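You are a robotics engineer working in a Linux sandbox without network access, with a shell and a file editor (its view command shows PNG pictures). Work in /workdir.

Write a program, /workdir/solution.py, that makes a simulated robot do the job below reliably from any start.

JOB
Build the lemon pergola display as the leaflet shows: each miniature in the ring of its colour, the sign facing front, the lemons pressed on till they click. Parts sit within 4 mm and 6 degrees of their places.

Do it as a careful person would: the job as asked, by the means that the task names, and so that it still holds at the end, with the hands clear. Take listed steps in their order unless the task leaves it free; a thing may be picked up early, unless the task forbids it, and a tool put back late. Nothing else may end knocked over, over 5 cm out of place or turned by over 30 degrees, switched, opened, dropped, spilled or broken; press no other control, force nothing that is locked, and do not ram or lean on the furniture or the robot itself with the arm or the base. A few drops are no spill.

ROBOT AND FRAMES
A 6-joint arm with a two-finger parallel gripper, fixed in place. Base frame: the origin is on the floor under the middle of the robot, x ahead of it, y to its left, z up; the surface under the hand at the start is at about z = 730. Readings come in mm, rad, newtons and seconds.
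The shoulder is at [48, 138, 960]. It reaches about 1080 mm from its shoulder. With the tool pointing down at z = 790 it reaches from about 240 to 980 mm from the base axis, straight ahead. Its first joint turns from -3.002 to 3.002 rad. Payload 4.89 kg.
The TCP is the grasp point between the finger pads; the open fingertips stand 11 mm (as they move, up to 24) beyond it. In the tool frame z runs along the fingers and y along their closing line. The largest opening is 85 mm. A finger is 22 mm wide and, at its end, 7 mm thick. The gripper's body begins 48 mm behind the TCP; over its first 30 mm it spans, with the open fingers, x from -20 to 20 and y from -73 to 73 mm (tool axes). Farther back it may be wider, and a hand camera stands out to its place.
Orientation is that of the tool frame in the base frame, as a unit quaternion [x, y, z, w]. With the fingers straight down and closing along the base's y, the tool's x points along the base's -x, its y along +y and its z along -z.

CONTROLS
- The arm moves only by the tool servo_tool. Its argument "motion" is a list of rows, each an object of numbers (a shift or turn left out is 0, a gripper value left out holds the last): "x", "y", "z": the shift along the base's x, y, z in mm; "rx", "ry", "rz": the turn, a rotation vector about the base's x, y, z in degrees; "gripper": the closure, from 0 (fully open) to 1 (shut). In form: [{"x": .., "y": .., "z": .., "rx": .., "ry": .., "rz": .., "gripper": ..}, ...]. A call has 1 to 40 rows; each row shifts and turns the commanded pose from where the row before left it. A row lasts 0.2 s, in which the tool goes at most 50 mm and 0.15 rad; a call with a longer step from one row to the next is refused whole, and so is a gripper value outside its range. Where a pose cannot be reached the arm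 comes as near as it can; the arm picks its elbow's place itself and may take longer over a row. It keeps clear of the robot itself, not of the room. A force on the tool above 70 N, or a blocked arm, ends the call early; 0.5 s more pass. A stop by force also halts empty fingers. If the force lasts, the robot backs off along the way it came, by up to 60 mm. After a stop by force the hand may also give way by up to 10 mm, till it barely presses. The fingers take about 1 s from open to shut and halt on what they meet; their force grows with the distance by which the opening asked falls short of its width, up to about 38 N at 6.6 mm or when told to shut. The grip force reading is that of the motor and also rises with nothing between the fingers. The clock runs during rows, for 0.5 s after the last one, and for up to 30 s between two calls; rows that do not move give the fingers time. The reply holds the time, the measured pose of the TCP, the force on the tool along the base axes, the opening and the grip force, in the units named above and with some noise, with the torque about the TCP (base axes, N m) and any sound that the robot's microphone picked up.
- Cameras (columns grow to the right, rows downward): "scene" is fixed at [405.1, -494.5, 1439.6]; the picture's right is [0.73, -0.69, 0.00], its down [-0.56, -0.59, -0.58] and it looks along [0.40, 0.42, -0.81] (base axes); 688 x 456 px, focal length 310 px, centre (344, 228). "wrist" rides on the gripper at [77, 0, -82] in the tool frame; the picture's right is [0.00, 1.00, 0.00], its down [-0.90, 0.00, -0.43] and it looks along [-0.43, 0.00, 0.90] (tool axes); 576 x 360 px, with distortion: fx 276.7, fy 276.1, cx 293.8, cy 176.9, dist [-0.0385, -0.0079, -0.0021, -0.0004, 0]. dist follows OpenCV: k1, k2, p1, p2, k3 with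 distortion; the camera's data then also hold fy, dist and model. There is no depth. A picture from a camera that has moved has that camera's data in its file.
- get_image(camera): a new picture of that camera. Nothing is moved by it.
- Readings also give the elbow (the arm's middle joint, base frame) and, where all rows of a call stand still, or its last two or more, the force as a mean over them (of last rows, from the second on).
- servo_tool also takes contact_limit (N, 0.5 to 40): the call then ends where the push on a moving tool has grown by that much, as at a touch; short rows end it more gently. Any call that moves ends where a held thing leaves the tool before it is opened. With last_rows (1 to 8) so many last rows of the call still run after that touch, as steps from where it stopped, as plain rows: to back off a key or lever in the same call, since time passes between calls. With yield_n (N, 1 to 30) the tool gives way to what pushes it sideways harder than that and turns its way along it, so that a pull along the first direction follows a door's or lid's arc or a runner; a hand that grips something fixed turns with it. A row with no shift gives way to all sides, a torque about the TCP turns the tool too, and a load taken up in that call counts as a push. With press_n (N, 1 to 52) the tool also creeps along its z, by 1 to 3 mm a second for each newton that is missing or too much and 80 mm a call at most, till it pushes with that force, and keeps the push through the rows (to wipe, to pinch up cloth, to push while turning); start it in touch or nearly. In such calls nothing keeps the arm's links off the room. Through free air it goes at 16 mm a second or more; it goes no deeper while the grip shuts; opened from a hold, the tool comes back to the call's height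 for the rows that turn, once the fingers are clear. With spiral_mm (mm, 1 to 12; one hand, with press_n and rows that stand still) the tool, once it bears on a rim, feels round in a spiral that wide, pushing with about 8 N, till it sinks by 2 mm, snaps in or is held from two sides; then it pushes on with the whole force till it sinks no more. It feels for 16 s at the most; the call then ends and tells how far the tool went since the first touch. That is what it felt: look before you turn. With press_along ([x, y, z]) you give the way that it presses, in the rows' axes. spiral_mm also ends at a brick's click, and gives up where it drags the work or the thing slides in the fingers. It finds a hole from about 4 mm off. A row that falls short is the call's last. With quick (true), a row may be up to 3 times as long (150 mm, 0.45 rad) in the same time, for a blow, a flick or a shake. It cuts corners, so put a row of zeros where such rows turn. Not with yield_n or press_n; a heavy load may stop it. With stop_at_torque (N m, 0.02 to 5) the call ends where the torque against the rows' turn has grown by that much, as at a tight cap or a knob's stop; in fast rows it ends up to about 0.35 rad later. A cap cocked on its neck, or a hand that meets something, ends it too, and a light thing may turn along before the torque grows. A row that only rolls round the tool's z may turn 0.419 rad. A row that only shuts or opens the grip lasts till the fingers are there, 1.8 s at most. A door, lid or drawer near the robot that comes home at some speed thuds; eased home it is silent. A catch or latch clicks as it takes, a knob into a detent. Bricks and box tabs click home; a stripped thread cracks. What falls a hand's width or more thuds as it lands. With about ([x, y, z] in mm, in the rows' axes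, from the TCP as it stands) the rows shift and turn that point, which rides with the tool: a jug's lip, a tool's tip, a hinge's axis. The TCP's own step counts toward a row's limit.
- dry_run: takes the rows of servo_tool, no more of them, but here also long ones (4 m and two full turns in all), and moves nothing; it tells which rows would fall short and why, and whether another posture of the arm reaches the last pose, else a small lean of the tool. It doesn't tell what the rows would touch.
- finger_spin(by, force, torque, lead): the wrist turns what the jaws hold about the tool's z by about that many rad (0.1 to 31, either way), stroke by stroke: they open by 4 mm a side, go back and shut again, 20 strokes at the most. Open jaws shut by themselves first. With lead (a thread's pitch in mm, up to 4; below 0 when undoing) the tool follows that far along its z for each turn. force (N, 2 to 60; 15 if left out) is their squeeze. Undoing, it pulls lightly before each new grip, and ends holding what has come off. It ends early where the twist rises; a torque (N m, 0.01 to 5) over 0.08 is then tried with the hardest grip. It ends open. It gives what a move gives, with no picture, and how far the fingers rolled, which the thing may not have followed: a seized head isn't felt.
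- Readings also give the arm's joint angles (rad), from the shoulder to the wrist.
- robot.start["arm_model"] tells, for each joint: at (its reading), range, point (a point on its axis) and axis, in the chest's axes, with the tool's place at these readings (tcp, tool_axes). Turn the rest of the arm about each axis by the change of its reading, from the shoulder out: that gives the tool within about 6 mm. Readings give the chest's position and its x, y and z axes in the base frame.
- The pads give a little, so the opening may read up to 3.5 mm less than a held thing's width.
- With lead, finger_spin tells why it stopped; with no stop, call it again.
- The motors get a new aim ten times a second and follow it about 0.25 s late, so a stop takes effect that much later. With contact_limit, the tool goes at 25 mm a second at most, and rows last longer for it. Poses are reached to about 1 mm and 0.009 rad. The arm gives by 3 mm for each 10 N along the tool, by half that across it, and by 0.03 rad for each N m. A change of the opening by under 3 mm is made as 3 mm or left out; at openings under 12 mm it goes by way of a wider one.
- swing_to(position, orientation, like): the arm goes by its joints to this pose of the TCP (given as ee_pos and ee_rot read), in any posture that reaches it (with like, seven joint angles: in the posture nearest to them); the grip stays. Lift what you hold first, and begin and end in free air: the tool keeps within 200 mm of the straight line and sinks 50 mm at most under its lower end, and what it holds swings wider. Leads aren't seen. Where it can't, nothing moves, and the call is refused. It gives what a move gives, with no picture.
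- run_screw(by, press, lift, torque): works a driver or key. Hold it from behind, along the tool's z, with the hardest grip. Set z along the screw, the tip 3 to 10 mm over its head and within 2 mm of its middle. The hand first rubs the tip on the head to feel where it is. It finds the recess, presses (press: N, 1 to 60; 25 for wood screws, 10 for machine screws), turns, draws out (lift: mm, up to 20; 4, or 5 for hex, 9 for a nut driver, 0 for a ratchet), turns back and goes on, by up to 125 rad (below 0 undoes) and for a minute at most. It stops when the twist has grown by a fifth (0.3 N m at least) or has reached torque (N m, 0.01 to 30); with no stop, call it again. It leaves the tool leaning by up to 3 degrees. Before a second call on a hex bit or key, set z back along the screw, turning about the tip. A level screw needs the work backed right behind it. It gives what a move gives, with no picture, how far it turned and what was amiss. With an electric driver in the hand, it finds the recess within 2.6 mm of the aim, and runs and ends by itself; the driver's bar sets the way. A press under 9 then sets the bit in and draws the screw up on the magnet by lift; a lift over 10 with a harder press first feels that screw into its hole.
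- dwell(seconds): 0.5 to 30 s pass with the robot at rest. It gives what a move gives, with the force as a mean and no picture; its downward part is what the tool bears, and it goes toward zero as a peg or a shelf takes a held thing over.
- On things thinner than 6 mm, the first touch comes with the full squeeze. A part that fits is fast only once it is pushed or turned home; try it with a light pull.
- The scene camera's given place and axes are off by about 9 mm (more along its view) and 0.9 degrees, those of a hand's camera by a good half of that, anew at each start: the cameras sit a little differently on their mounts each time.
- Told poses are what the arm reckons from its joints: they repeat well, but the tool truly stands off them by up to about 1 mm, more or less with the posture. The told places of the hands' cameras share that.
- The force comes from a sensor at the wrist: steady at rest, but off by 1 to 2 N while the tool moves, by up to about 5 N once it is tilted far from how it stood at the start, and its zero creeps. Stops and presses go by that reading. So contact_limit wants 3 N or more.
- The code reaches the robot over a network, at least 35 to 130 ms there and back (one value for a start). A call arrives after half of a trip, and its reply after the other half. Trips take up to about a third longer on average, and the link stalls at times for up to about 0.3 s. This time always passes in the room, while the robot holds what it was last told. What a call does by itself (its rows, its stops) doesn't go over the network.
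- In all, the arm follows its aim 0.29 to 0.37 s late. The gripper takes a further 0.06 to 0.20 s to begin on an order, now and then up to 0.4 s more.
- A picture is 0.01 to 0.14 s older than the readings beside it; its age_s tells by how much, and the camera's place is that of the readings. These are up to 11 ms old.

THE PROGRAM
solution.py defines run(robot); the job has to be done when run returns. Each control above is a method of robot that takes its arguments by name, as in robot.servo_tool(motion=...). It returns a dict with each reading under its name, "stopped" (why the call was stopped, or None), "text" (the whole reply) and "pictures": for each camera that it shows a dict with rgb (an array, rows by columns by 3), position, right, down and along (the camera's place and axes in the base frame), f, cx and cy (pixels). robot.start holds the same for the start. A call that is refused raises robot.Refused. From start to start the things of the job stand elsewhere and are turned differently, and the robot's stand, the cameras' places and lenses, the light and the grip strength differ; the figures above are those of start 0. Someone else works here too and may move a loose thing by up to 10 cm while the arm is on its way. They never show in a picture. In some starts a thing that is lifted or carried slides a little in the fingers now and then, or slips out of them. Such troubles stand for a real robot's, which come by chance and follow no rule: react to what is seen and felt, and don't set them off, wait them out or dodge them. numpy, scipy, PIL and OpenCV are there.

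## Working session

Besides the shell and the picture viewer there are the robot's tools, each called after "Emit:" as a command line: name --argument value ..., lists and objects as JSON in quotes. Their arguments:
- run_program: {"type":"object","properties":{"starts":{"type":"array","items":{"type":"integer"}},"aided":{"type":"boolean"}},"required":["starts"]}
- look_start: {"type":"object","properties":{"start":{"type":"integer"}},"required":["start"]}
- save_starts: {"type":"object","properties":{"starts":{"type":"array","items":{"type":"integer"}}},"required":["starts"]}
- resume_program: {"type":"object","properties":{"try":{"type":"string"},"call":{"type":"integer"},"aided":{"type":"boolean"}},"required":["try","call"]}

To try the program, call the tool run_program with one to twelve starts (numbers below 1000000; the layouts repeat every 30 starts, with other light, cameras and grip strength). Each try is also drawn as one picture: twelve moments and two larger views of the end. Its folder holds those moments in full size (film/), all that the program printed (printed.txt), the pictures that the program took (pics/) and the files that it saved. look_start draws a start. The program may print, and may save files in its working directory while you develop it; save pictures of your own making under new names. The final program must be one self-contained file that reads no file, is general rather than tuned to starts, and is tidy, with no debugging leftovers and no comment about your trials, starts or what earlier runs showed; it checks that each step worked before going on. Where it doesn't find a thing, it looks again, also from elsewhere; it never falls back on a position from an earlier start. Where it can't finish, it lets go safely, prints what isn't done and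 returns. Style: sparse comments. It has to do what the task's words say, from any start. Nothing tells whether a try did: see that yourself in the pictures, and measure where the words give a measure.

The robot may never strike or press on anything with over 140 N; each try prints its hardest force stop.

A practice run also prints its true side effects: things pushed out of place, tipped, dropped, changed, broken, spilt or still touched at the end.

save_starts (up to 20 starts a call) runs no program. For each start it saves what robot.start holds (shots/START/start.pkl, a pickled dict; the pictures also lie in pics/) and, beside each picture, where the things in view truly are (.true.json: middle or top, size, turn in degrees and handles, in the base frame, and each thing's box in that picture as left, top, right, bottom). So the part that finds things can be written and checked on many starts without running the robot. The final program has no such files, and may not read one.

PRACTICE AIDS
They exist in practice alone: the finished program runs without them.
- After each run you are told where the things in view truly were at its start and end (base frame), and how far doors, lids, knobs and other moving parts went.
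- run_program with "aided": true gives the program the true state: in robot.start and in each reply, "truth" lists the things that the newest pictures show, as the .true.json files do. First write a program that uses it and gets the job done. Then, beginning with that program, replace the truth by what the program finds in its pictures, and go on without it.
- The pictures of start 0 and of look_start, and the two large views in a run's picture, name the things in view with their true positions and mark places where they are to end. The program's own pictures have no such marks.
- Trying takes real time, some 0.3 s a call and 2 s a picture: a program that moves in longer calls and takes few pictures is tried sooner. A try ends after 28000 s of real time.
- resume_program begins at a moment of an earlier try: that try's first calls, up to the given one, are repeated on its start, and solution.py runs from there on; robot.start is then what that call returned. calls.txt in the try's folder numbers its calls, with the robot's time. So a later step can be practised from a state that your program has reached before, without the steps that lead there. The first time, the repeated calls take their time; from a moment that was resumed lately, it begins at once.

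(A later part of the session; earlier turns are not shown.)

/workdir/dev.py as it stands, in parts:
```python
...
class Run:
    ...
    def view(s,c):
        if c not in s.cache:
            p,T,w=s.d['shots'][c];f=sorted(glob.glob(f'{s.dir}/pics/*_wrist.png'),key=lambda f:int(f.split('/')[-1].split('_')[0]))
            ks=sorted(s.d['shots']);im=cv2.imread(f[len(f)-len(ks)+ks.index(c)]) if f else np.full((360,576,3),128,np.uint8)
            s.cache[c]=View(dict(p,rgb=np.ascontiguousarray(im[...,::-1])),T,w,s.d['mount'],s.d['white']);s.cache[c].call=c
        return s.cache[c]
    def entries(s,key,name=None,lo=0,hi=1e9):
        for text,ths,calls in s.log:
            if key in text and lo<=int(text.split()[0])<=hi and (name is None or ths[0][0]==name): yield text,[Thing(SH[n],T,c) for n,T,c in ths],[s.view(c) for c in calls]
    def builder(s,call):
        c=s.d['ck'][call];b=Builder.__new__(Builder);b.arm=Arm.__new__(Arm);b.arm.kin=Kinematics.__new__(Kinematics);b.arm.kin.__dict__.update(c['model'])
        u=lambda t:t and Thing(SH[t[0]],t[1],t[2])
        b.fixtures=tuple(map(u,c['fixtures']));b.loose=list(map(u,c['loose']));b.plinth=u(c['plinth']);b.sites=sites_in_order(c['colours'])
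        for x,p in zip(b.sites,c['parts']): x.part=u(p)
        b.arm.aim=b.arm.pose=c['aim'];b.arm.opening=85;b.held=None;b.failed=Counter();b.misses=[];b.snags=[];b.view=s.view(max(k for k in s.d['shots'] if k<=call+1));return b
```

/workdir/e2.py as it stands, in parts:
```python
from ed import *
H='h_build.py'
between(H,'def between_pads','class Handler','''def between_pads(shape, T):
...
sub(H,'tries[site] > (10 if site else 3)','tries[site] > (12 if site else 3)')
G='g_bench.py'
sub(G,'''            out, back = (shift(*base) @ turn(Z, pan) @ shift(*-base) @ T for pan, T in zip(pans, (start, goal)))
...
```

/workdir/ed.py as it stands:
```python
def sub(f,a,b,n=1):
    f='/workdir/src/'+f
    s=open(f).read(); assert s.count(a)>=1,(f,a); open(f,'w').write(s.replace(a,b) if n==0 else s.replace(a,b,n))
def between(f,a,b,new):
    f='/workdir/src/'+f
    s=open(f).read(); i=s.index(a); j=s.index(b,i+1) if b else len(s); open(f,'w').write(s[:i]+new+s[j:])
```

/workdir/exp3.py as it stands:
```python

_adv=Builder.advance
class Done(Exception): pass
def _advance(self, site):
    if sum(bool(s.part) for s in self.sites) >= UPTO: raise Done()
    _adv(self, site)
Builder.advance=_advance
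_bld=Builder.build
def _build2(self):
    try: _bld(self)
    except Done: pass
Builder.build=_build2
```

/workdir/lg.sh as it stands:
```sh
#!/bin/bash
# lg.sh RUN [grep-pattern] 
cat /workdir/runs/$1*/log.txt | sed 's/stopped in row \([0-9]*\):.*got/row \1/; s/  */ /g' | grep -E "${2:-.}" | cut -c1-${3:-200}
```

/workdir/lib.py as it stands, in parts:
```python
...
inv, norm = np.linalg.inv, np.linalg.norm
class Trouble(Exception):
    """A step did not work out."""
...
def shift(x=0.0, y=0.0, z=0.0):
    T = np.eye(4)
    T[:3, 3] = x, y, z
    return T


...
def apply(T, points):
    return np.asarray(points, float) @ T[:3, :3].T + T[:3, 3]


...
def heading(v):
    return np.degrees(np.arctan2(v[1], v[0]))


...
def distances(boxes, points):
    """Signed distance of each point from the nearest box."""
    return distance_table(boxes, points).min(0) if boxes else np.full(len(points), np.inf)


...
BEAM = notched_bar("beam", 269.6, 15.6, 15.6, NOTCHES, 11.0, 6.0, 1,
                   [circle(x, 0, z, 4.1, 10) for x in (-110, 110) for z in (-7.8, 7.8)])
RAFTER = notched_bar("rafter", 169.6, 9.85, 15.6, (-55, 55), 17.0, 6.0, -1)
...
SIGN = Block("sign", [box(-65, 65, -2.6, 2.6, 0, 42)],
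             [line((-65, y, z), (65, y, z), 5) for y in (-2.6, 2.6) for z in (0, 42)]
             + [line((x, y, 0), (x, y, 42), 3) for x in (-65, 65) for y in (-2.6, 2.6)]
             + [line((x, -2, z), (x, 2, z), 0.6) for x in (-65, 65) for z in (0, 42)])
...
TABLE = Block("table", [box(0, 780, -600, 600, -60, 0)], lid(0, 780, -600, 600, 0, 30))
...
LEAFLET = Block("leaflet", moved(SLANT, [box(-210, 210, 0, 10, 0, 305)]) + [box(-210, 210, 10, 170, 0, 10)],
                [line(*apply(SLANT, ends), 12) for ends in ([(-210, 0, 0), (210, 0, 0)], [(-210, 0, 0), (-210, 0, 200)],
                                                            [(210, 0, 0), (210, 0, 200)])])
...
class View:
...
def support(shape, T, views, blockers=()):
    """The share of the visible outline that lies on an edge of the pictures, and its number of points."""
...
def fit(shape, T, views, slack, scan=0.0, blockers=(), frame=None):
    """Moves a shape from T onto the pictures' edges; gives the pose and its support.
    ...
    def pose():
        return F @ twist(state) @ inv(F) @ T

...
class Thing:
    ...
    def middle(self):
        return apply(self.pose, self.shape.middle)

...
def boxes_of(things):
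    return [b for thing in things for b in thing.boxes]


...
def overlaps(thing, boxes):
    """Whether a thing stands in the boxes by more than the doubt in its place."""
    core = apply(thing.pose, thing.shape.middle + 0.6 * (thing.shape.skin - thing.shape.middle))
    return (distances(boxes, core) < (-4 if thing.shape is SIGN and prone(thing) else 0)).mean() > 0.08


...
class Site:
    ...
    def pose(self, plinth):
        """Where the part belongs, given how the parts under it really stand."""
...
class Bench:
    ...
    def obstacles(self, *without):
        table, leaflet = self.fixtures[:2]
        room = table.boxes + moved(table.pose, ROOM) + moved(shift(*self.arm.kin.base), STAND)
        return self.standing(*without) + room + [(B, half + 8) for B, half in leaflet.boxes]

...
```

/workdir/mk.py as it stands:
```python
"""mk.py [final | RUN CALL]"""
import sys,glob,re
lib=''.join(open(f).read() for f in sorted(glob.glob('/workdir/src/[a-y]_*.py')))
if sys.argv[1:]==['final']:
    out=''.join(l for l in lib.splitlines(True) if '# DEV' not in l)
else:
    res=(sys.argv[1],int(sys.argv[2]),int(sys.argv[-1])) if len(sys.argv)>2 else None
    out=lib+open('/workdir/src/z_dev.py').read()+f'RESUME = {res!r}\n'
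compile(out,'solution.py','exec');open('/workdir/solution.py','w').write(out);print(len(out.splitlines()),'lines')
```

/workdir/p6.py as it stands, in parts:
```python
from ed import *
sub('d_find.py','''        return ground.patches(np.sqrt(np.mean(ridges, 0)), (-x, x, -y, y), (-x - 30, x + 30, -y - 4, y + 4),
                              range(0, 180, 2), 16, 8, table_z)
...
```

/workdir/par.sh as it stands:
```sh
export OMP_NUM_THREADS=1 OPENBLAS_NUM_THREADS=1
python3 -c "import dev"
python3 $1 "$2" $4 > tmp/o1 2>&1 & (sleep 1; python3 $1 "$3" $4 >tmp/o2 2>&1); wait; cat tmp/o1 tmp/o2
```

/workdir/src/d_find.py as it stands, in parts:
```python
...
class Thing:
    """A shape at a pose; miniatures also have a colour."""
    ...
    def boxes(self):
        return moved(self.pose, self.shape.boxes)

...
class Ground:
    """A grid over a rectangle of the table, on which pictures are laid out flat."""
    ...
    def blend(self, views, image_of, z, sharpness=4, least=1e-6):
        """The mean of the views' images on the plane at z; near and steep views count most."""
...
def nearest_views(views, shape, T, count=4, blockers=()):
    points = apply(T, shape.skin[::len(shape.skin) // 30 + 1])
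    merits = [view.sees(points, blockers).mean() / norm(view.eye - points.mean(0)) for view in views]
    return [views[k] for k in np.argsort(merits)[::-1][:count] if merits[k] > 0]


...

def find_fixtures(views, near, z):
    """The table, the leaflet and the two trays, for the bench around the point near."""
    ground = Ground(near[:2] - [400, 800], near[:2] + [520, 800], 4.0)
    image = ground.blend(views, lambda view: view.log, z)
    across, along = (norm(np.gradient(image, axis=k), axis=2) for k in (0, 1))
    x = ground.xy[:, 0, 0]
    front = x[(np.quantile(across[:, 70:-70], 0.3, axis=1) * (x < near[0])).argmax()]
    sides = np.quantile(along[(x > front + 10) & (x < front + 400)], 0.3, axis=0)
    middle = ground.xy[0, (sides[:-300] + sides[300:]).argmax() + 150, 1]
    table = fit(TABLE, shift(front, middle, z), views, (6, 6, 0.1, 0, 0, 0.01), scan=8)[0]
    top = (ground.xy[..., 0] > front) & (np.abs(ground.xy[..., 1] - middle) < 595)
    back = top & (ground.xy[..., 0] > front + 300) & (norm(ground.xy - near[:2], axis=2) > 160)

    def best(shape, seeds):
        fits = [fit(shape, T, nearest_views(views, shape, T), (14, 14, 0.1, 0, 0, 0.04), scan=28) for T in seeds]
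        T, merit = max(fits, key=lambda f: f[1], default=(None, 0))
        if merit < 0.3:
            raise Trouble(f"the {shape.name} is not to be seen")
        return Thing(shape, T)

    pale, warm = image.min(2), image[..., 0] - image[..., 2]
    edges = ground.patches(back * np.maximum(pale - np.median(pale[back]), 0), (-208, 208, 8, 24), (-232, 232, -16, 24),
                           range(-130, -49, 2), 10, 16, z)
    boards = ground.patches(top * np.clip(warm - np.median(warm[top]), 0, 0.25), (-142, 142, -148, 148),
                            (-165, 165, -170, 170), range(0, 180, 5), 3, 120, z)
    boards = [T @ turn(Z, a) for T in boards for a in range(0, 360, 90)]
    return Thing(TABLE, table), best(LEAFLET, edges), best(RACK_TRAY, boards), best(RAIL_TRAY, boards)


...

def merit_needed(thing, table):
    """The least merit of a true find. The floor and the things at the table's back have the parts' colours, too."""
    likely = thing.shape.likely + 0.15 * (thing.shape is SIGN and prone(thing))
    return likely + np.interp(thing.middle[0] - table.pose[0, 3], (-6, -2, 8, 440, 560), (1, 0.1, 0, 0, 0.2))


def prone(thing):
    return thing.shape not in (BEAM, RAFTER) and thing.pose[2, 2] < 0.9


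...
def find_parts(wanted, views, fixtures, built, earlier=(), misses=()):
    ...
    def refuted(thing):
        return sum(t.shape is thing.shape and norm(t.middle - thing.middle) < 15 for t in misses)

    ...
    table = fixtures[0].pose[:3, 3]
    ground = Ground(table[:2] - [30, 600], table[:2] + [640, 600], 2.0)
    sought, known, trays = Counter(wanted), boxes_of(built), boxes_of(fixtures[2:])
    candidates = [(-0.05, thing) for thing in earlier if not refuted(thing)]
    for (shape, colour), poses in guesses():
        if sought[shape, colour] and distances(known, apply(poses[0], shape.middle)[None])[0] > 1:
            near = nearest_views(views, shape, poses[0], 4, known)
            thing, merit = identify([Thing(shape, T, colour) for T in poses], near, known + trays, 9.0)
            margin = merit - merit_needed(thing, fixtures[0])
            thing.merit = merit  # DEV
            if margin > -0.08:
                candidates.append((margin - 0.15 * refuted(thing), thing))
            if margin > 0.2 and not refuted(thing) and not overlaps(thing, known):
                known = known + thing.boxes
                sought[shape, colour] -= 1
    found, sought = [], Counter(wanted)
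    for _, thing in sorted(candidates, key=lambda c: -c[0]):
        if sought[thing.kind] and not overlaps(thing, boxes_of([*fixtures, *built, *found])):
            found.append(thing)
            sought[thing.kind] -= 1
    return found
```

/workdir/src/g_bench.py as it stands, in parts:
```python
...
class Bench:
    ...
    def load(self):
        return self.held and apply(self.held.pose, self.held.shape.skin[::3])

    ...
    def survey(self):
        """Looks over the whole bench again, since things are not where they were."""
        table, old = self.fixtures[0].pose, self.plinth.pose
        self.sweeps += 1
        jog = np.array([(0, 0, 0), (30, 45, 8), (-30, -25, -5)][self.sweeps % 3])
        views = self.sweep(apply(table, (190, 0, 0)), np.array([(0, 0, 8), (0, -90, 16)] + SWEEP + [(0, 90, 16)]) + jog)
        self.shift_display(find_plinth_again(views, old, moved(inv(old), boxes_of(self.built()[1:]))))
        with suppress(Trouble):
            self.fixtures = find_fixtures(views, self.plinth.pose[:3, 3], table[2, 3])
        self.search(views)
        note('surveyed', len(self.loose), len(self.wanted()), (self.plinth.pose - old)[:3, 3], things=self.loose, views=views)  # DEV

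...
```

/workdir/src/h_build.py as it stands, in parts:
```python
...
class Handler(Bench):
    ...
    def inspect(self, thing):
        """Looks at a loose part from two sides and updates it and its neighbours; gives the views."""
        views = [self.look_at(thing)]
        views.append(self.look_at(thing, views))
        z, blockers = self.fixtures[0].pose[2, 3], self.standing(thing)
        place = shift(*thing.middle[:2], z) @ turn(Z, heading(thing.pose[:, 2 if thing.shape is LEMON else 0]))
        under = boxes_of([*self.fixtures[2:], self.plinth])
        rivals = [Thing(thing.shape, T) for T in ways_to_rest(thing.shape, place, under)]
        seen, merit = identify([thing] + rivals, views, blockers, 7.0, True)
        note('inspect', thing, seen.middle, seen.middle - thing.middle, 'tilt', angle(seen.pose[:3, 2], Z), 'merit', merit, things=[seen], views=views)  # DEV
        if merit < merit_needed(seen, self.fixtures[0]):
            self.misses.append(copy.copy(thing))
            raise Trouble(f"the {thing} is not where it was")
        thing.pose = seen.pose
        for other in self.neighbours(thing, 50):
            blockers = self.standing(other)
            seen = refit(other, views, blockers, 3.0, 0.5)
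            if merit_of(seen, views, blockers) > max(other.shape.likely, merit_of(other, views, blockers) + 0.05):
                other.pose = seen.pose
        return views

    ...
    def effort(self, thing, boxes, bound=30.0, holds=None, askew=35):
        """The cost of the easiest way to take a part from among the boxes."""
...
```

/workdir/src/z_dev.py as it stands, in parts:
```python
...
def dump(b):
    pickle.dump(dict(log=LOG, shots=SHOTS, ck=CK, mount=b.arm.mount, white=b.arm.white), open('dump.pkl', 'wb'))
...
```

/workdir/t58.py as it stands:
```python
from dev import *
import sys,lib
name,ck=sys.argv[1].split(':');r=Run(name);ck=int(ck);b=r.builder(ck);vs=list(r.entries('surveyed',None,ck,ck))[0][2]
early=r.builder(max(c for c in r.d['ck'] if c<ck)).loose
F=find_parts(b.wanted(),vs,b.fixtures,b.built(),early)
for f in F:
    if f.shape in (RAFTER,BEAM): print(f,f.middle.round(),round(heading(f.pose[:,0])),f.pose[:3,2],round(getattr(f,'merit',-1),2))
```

```bash
cd /workdir && python3 - <<'E'
s=open('t58.py').read()
s=s.replace("F=find_parts","""_id=lib.identify
def ident(g,v,bl,sc,th=False):
    t,m=_id(g,v,bl,sc,th)
    if t.shape is RAFTER and norm(g[0].middle[:2]-[560,-385])<40: print('  try',g[0].middle.round(),round(heading(g[0].pose[:,0])),'->',t.middle.round(),round(heading(t.pose[:,0])),t.pose[:3,2],round(m,2),overlaps(t,boxes_of(b.fixtures)),overlaps(t,boxes_of(early)))
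    return t,m
lib.identify=ident
F=find_parts""").replace("if f.shape in (RAFTER,BEAM)","if f.shape is RAFTER")
open('t58.py','w').write(s)
E
bash par.sh t58.py 044:349 044:396
```

```text
  try [ 546. -365.  755.] 174 -> [ 546. -365.  755.] 174 [0.   0.02 1.  ] 0.78 False True
  try [ 555. -374.  754.] 0 -> [ 556. -372.  750.] -2 [-0.02 -0.21  0.98] 0.66 False True
rafter [ 546. -365.  755.] 174 [0.   0.02 1.  ] 0.78
rafter [ 602. -222.  744.] 164 [0.01 0.24 0.97] 0.71
rafter [ 568. -310.  755.] 176 [ 0.   -0.01  1.  ] 0.7
  try [ 546. -365.  755.] 174 -> [ 545. -365.  754.] 174 [0.   0.02 1.  ] 0.74 False True
  try [ 557. -374.  754.] 0 -> [ 550. -373.  749.] -2 [-0.01 -0.12  0.99] 0.51 False True
rafter [ 602. -221.  744.] 164 [0.01 0.22 0.98] 0.74
rafter [ 545. -365.  754.] 174 [0.   0.02 1.  ] 0.74
rafter [ 568. -310.  754.] 176 [-0.    0.01  1.  ] 0.71
```

```bash
cd /workdir && python3 - <<'E'
from ed import *
sub('d_find.py','not refuted(thing) and not overlaps(thing, known):','not refuted(thing) and not overlaps(thing, known + boxes_of(fixtures)):')
E
bash par.sh t58.py 044:349 044:396;  python3 mk.py 036_start25 258 && cat exp3.py >> solution.py && echo "UPTO=16;MAX_TROUBLES=5" >> solution.py
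```

```text
  try [ 546. -365.  755.] 174 -> [ 546. -365.  755.] 174 [0.   0.02 1.  ] 0.78 False True
  try [ 555. -374.  754.] 0 -> [ 556. -372.  750.] -2 [-0.02 -0.21  0.98] 0.66 False True
  try [ 555. -386.  754.] 0 -> [ 550. -385.  751.] -2 [-0.04 -0.99 -0.14] 0.52 False False
  try [ 553. -376.  754.] 176 -> [ 550. -372.  750.] 177 [-0.02 -0.21  0.98] 0.69 False True
rafter [ 546. -365.  755.] 174 [0.   0.02 1.  ] 0.78
rafter [ 602. -222.  744.] 164 [0.01 0.24 0.97] 0.71
rafter [ 568. -310.  755.] 176 [ 0.   -0.01  1.  ] 0.7
rafter [ 550. -385.  751.] -2 [-0.04 -0.99 -0.14] 0.52
  try [ 546. -365.  755.] 174 -> [ 545. -365.  754.] 174 [0.   0.02 1.  ] 0.74 False True
  try [ 557. -374.  754.] 0 -> [ 550. -373.  749.] -2 [-0.01 -0.12  0.99] 0.51 False True
  try [ 557. -386.  754.] 0 -> [ 568. -387.  750.] -2 [0.02 0.34 0.94] 0.56 False False
  try [ 553. -376.  754.] 176 -> [ 550. -373.  749.] 178 [-0.01 -0.12  0.99] 0.52 False True
rafter [ 602. -221.  744.] 164 [0.01 0.22 0.98] 0.74
rafter [ 545. -365.  754.] 174 [0.   0.02 1.  ] 0.74
rafter [ 568. -310.  754.] 176 [-0.    0.01  1.  ] 0.71
rafter [ 568. -387.  750.] -2 [0.02 0.34 0.94] 0.56
2184 lines
```

Emit:
resume_program --try "036_start25" --call 258

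```text
start 25: the program ran to its end; ended at 1111 s after 223 calls; force stops 0; side effects: pg lemon3 on the floor; picture: runs/045_start25/film.png
truly, at the start (base frame, mm): tiled pergola plinth middle [605.0, -33.0, 744.0], turned 156.0 degrees; chestnut post middle [681.0, 380.0, 831.0], turned -89.0 degrees; chestnut post middle [681.0, 312.0, 831.0], turned -89.0 degrees; chestnut post middle [682.0, 244.0, 831.0], turned -89.0 degrees; chestnut post middle [683.0, 176.0, 831.0], turned -89.0 degrees; notched beam middle [799.0, -407.0, 738.0], turned 88.0 degrees; notched beam middle [706.0, -382.0, 754.0], turned -94.0 degrees; pergola rafter middle [602.0, -221.0, 744.0], turned -107.0 degrees; pergola rafter middle [568.0, -309.0, 754.0], turned -94.0 degrees; pergola rafter middle [545.0, -366.0, 754.0], turned 87.0 degrees; pergola rafter middle [562.0, -409.0, 754.0], turned -94.0 degrees; lemon display miniature middle [587.0, 220.0, 789.0], turned -76.0 degrees; melon display miniature middle [586.0, 391.0, 789.0], turned -109.0 degrees; pistachio display miniature middle [588.0, 163.0, 789.0], turned -65.0 degrees; aniseed display miniature middle [587.0, 277.0, 789.0], turned -87.0 degrees; berry display miniature middle [586.0, 334.0, 789.0], turned -98.0 degrees
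truly, at the end (base frame, mm): tiled pergola plinth middle [605.0, -33.0, 744.0], turned 156.0 degrees; chestnut post middle [681.0, 380.0, 831.0], turned -89.0 degrees; chestnut post middle [681.0, 312.0, 831.0], turned -89.0 degrees; chestnut post middle [682.0, 244.0, 831.0], turned -89.0 degrees; chestnut post middle [683.0, 176.0, 831.0], turned -89.0 degrees; notched beam middle [799.0, -407.0, 738.0], turned 88.0 degrees; notched beam middle [706.0, -383.0, 754.0], turned -93.0 degrees; pergola rafter middle [602.0, -221.0, 744.0], turned -107.0 degrees; pergola rafter middle [568.0, -309.0, 754.0], turned -93.0 degrees; pergola rafter middle [546.0, -364.0, 754.0], turned 84.0 degrees; pergola rafter middle [568.0, -385.0, 751.0], turned -148.0 degrees; lemon display miniature middle [682.0, -72.0, 801.0], turned -105.0 degrees; melon display miniature middle [642.0, -54.0, 801.0], turned -147.0 degrees; pistachio display miniature middle [603.0, -38.0, 801.0], turned -90.0 degrees; aniseed display miniature middle [563.0, -19.0, 801.0], turned -113.0 degrees; berry display miniature middle [524.0, -3.0, 801.0], turned -137.0 degrees
Not placed: 1 x sign, 4 x post, 2 x beam, 4 x rafter, 4 x lemon; the rafter is not where it was.
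calls 481 cpu 776
```

```bash
cd /workdir && ./lg.sh 045 "TROUBLE|stage|STOP|sign|surveyed|hemmed|SOUND|CRASH|set down" 150 | head -70
```

```text
 264 507.5 inspect sign [561.9 -431.1 748.3] [0.4 -13.6 -28.8] tilt 108.70 merit 0.70
 268 513.1 TROUBLE the rafter is not where it was
 302 583.2 surveyed 14 15 [-0.1 -0.1 -0.1]
 306 622.5 inspect sign [417.1 236.8 739.5] [17.8 28.6 -18.4] tilt 105.87 merit 0.06
 306 622.5 TROUBLE the sign is not where it was
 340 695.1 surveyed 14 15 [0.2 0.2 0.1]
 344 730.8 inspect sign [561.3 -431.0 748.0] [-0.2 0.3 -0.0] tilt 71.10 merit 0.66
 344 730.8 stage sign 10.97 tilts 0.66 0.00 open 49 [-52.0 20.2 21.0] to [731.5 90.3 753.2]
 349 743.8 TROUBLE the fingers met something on their way to the sign
 383 810.9 surveyed 14 15 [-0.1 -0.2 -0.0]
 387 846.6 inspect sign [561.3 -431.2 748.2] [-0.3 0.3 -0.1] tilt 71.23 merit 0.64
 387 846.6 stage sign 7.34 tilts 0.61 0.00 open 49 [0.0 20.2 21.0] to [679.4 88.5 753.2]
 392 860.4 TROUBLE the fingers met something on their way to the sign
 426 929.1 surveyed 14 15 [-0.1 -0.0 0.1]
 430 965.6 inspect sign [561.2 -431.1 748.0] [-0.3 0.6 0.4] tilt 70.75 merit 0.63
 434 975.0 stage rafter 0.99 tilts 6.08 0.00 open 30 [-12.0 22.0 0.0] to [434.0 -319.3 757.2]
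 437 981.4 TROUBLE the rafter is not where it was
 471 1053.2 surveyed 14 15 [0.2 0.1 -0.1]
 471 1053.2 hemmed in beam [798.8 -407.9 738.3] 30.00
 475 1088.9 inspect sign [561.5 -431.1 748.2] [0.2 0.4 0.3] tilt 71.06 merit 0.64
 475 1088.9 stage sign 12.09 tilts 14.43 15.00 open 56 [17.9 22.3 21.0] to [566.3 337.6 763.1]
 480 1105.7 TROUBLE the fingers met something on their way to the sign
```

```bash
cd /workdir && ./lg.sh 045 . 200 | sed -n 12,34p; cat t48.py; python3 t48.py 045 "[('inspect',387,0),('inspect',387,1),('hover',390,0),('hover',437,0)]"
```

```text
 344 730.8 stage sign 10.97 tilts 0.66 0.00 open 49 [-52.0 20.2 21.0] to [731.5 90.3 753.2]
 347 737.8 hover [-0.0 -0.1 -0.1] merit 0.59
 349 743.8 TROUBLE the fingers met something on their way to the sign
 383 810.9 surveyed 14 15 [-0.1 -0.2 -0.0]
 383 810.9 --- checkpoint 5 cpu 448.09
 387 846.6 inspect sign [561.3 -431.2 748.2] [-0.3 0.3 -0.1] tilt 71.23 merit 0.64
 387 846.6 stage sign 7.34 tilts 0.61 0.00 open 49 [0.0 20.2 21.0] to [679.4 88.5 753.2]
 390 854.3 hover [0.3 -0.0 -0.2] merit 0.63
 392 860.4 TROUBLE the fingers met something on their way to the sign
 426 929.1 surveyed 14 15 [-0.1 -0.0 0.1]
 426 929.1 --- checkpoint 5 cpu 624.13
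 430 965.6 inspect sign [561.2 -431.1 748.0] [-0.3 0.6 0.4] tilt 70.75 merit 0.63
 434 975.0 inspect rafter [543.4 -490.0 754.2] [1.2 -21.0 -6.8] tilt 83.92 merit 0.52
 434 975.0 stage rafter 0.99 tilts 6.08 0.00 open 30 [-12.0 22.0 0.0] to [434.0 -319.3 757.2]
 437 981.4 hover [0.0 -0.5 -0.5] merit 0.05
 437 981.4 TROUBLE the rafter is not where it was
 471 1053.2 surveyed 14 15 [0.2 0.1 -0.1]
 471 1053.2 --- checkpoint 5 cpu 761.62
 471 1053.2 hemmed in beam [798.8 -407.9 738.3] 30.00
 475 1088.9 inspect sign [561.5 -431.1 748.2] [0.2 0.4 0.3] tilt 71.06 merit 0.64
 475 1088.9 stage sign 12.09 tilts 14.43 15.00 open 56 [17.9 22.3 21.0] to [566.3 337.6 763.1]
 478 1100.0 hover [-0.1 0.0 -0.2] merit 0.69
 480 1105.7 TROUBLE the fingers met something on their way to the sign
from dev import *
import sys
r=Run(sys.argv[1]);tiles=[]
for key,c,k in eval(sys.argv[2]):
    for text,ths,vs in r.entries(key,None,c,c):
        im=draw(vs[k],[(t.shape,t.pose) for t in ths[:1]],1).copy();cv2.putText(im,f'{key} {c}',(5,20),0,.6,(255,0,255),2);tiles.append(im)
if len(tiles)%2: tiles.append(tiles[0]*0)
cv2.imwrite('tmp/a.png',np.vstack([np.hstack(tiles[i:i+2]) for i in range(0,len(tiles),2)])[...,::-1]);print('ok')
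ok
```

View /workdir/tmp/a.png

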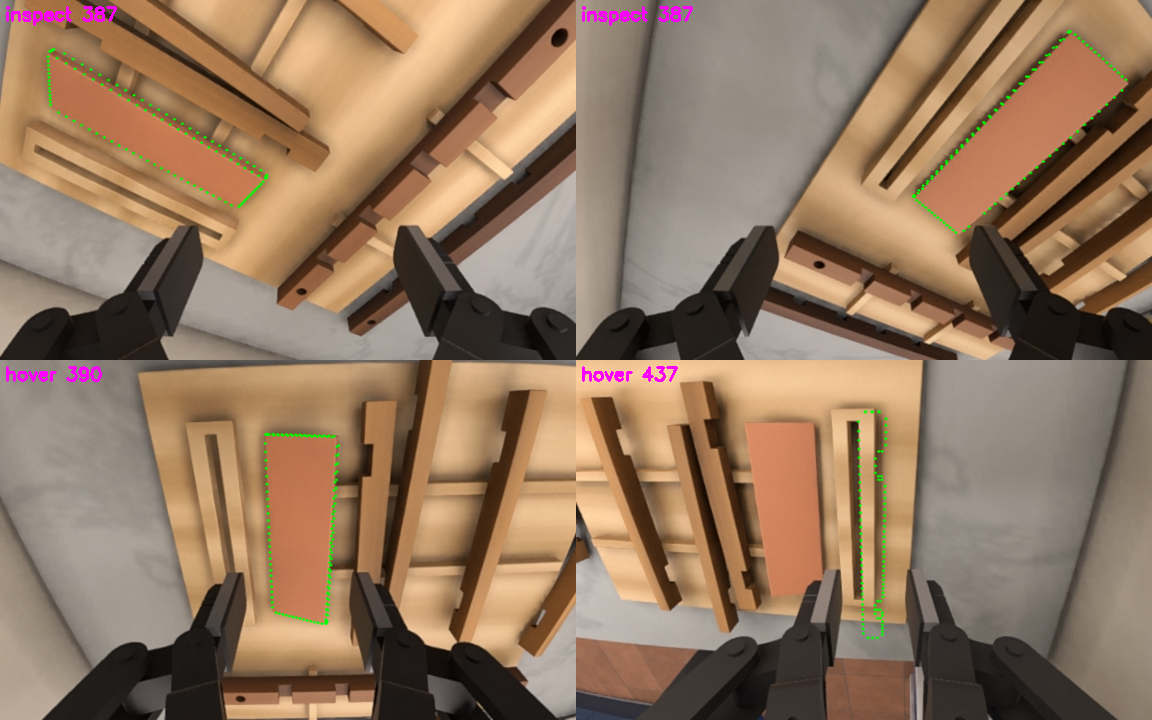

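```bash
cd /workdir && cat > p6.py <<'E'
from ed import *
between('d_find.py','def merit_needed(','def prone(','''def merit_needed(thing, fixtures):
    """The least merit of a true find. The floor, the trays' rails and the things at the back look like parts, too."""
    shape, inland = thing.shape, thing.middle[0] - fixtures[0].pose[0, 3]
    needed = shape.likely + np.interp(inland - 12 * (shape is SIGN), (-6, -2, 8, 440, 560), (1, 0.1, 0, 0, 0.2))
    if shape is RAFTER and (distances(fixtures[3].boxes[1:], apply(thing.pose, shape.core)) < 16).mean() > 0.7:
        needed += 0.2
    return needed + 0.12 * (shape is SIGN and prone(thing))


''')
sub('d_find.py','merit_needed(thing, fixtures[0])','merit_needed(thing, fixtures)')
sub('h_build.py','merit_needed(seen, self.fixtures[0])','merit_needed(seen, self.fixtures)')
E
python3 p6.py; sed -i 's/^lib.identify=ident//; s/if f.shape is RAFTER/if f.shape in (RAFTER,SIGN)/' t58.py; bash par.sh t58.py 045:302 045:383; bash par.sh t58.py 045:426 045:471; cat > t59.py <<'E'
from dev import *
r=Run('045')
for ck in (426,471):
    b=r.builder(ck);print([(f.shape.name,f.pose[:3,3].round(),round(heading(f.pose[:,0]))) for f in b.fixtures])
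    for t in b.loose:
        if t.shape is BEAM: print(t.middle,t.pose[:3,2],b.effort(t,b.obstacles(*b.loose)))
E
python3 t59.py
```

```text
rafter [ 546. -365.  755.] 174 [ 0.   -0.01  1.  ] 0.77
rafter [ 602. -222.  745.] 164 [0.01 0.25 0.97] 0.74
rafter [ 567. -310.  755.] 176 [0.   0.02 1.  ] 0.72
sign [ 562. -431.  748.] 175 [0.1  0.94 0.33] 0.58
rafter [ 548. -386.  752.] -2 [ 0.04  1.   -0.01] 0.55
rafter [ 545. -365.  754.] 174 [0.   0.02 1.  ] 0.74
rafter [ 602. -221.  744.] 164 [0.01 0.22 0.98] 0.74
rafter [ 568. -310.  754.] 176 [-0.    0.01  1.  ] 0.71
sign [ 562. -431.  748.] 175 [0.09 0.94 0.33] 0.58
rafter [ 568. -386.  750.] -2 [0.02 0.33 0.94] 0.56
rafter [ 546. -365.  754.] 174 [-0.   -0.01  1.  ] 0.76
rafter [ 567. -310.  754.] 176 [-0.    0.02  1.  ] 0.72
rafter [ 603. -219.  744.] 164 [-0.06 -0.02  1.  ] 0.61
sign [ 562. -432.  748.] 175 [0.1  0.94 0.32] 0.58
rafter [ 568. -386.  752.] -3 [0.04 0.47 0.88] 0.55
rafter [ 546. -365.  754.] 174 [0.   0.02 1.  ] 0.76
rafter [ 602. -222.  744.] 164 [0.01 0.23 0.97] 0.74
rafter [ 568. -310.  754.] 176 [-0.   -0.02  1.  ] 0.71
sign [ 561. -431.  748.] 175 [0.1  0.94 0.33] 0.6
rafter [ 549. -383.  751.] 177 [-0.05 -0.98 -0.17] 0.54
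[('table', array([399., -46., 730.]), 0), ('leaflet', array([823., -42., 730.]), -86), ('tray with the rack', array([582., 277., 730.]), -89), ('tray with the rails', array([ 619., -378.,  730.]), -93)]
[ 798.87 -407.86  738.02] [ 0.04 -0.   -1.  ] 1.9689799076901597
[ 705.42 -383.17  754.39] [-0.01  0.    1.  ] 0.18087895920561264
[('table', array([399., -44., 730.]), 0), ('leaflet', array([ 816., -375.,  730.]), -92), ('tray with the rack', array([582., 277., 730.]), -90), ('tray with the rails', array([ 619., -378.,  730.]), -93)]
[ 798.76 -407.9   738.26] [ 0.03 -0.   -1.  ] 30.0
[ 705.5  -383.18  754.44] [-0.  0.  1.] 0.18087210264014233
```

```bash
cd /workdir && cat > p6.py <<'E'
from ed import *
between('d_find.py','def find_fixtures(','''    pale, warm = image.min(2)''','''def find_table(views, ground, image, near, z):
    """The table, from its front and side edges in the image of the ground."""
    across, along = (norm(np.gradient(image, axis=k), axis=2) for k in (0, 1))
    x = ground.xy[:, 0, 0]
    front = x[(np.quantile(across[:, 70:-70], 0.3, axis=1) * (x < near[0])).argmax()]
    sides = np.quantile(along[(x > front + 10) & (x < front + 400)], 0.3, axis=0)
    middle = ground.xy[0, (sides[:-300] + sides[300:]).argmax() + 150, 1]
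    return Thing(TABLE, fit(TABLE, shift(front, middle, z), views, (6, 6, 0.1, 0, 0, 0.01), scan=8)[0])


def find_fixtures(views, near, z, earlier=()):
    """The table, the leaflet and the two trays, for the bench around the point near."""
    ground = Ground(near[:2] - [400, 800], near[:2] + [520, 800], 4.0)
    image = ground.blend(views, lambda view: view.log, z)
    table = earlier[0] if earlier else find_table(views, ground, image, near, z)
    front, middle = table.pose[:2, 3]
    top = (ground.xy[..., 0] > front) & (np.abs(ground.xy[..., 1] - middle) < 595)
    back = top & (ground.xy[..., 0] > front + 300) & (norm(ground.xy - near[:2], axis=2) > 160)

    def best(shape, seeds):
        seeds = [(T, 28, 0) for T in seeds] + [(thing.pose, 0, 0.15) for thing in earlier if thing.shape is shape]
        fits = [(*fit(shape, T, nearest_views(views, shape, T), (14, 14, 0.1, 0, 0, 0.04), scan), trust)
                for T, scan, trust in seeds]
        T, merit, _ = max(fits, key=lambda f: f[1] + f[2], default=(None, 0, 0))
        if merit < 0.3:
            raise Trouble(f"the {shape.name} is not to be seen")
        return Thing(shape, T)

''')
sub('d_find.py','return Thing(TABLE, table), best(LEAFLET','return table, best(LEAFLET')
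sub('g_bench.py','find_fixtures(views, self.plinth.pose[:3, 3], table[2, 3])','find_fixtures(views, self.plinth.pose[:3, 3], table[2, 3], self.fixtures)')
E
python3 p6.py; cat > t59.py <<'E'
from dev import *
import glob
r=Run('045');e=r.builder(426).fixtures
for ck in (426,471):
    b=r.builder(ck);vs=list(r.entries('surveyed',None,ck,ck))[0][2][:12]
    F=find_fixtures(vs,b.plinth.pose[:3,3],730,e);print([(f.pose[:3,3].round(),round(heading(f.pose[:,0])),round(support(f.shape,f.pose,nearest_views(vs,f.shape,f.pose))[0],2)) for f in F+(b.fixtures[1],)])
for d in sorted(glob.glob('runs/02[2578]*')+glob.glob('runs/032*')):
    try: c=pickle.load(open(d+'/dump.pkl','rb'))['ck']
    except: continue
    if not c: continue
    L={tuple((np.round((v['fixtures'][1][1]-v['fixtures'][0][1])[:2,3]/10)*10).astype(int).tolist()) for v in c.values()}
    print(d[5:],L,end='; ')
E
python3 t59.py
```

```text
[(array([399., -46., 730.]), 0, np.float64(0.33)), (array([823., -42., 730.]), -86, np.float64(0.85)), (array([582., 277., 730.]), -89, np.float64(0.61)), (array([ 619., -378.,  730.]), -93, np.float64(0.62)), (array([823., -42., 730.]), -86, np.float64(0.84))]
[(array([399., -46., 730.]), 0, np.float64(0.6)), (array([822., -42., 730.]), -86, np.float64(0.85)), (array([582., 277., 730.]), -90, np.float64(0.63)), (array([ 619., -378.,  730.]), -93, np.float64(0.6)), (array([ 816., -375.,  730.]), -92, np.float64(0.53))]
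022_start0 {(450, -20)}; 022_start1 {(450, 10)}; 022_start6 {(430, -20)}; 022_start7 {(430, 30)}; 022_start9 {(450, -70)}; 025_start10 {(470, -10)}; 025_start11 {(620, 0)}; 025_start12 {(460, 0)}; 025_start13 {(450, -40)}; 025_start14 {(470, -10)}; 027_start11 {(530, 230), (450, 10), (450, 0), (440, 0)}; 027_start13 {(450, -40)}; 027_start14 {(470, -10)}; 027_start15 {(440, 0)}; 027_start16 {(510, 20), (280, 400), (590, 70), (430, 20), (420, -30), (590, 60)}; 027_start17 {(430, 10), (430, -40)}; 028_start16 {(430, 80)}; 028_start17 {(430, 10), (430, -40)}; 028_start18 {(440, 30)}; 028_start19 {(460, -20)}; 028_start20 {(440, -60)}; 028_start21 {(460, -50)}; 032_start22 {(460, -30)}; 032_start23 {(430, -10)}; 032_start24 {(420, -100)}; 032_start25 {(580, 0), (420, 0), (570, 10), (570, 0)}; 032_start26 {(440, -120)}; 032_start27 {(470, -30)}; 
```

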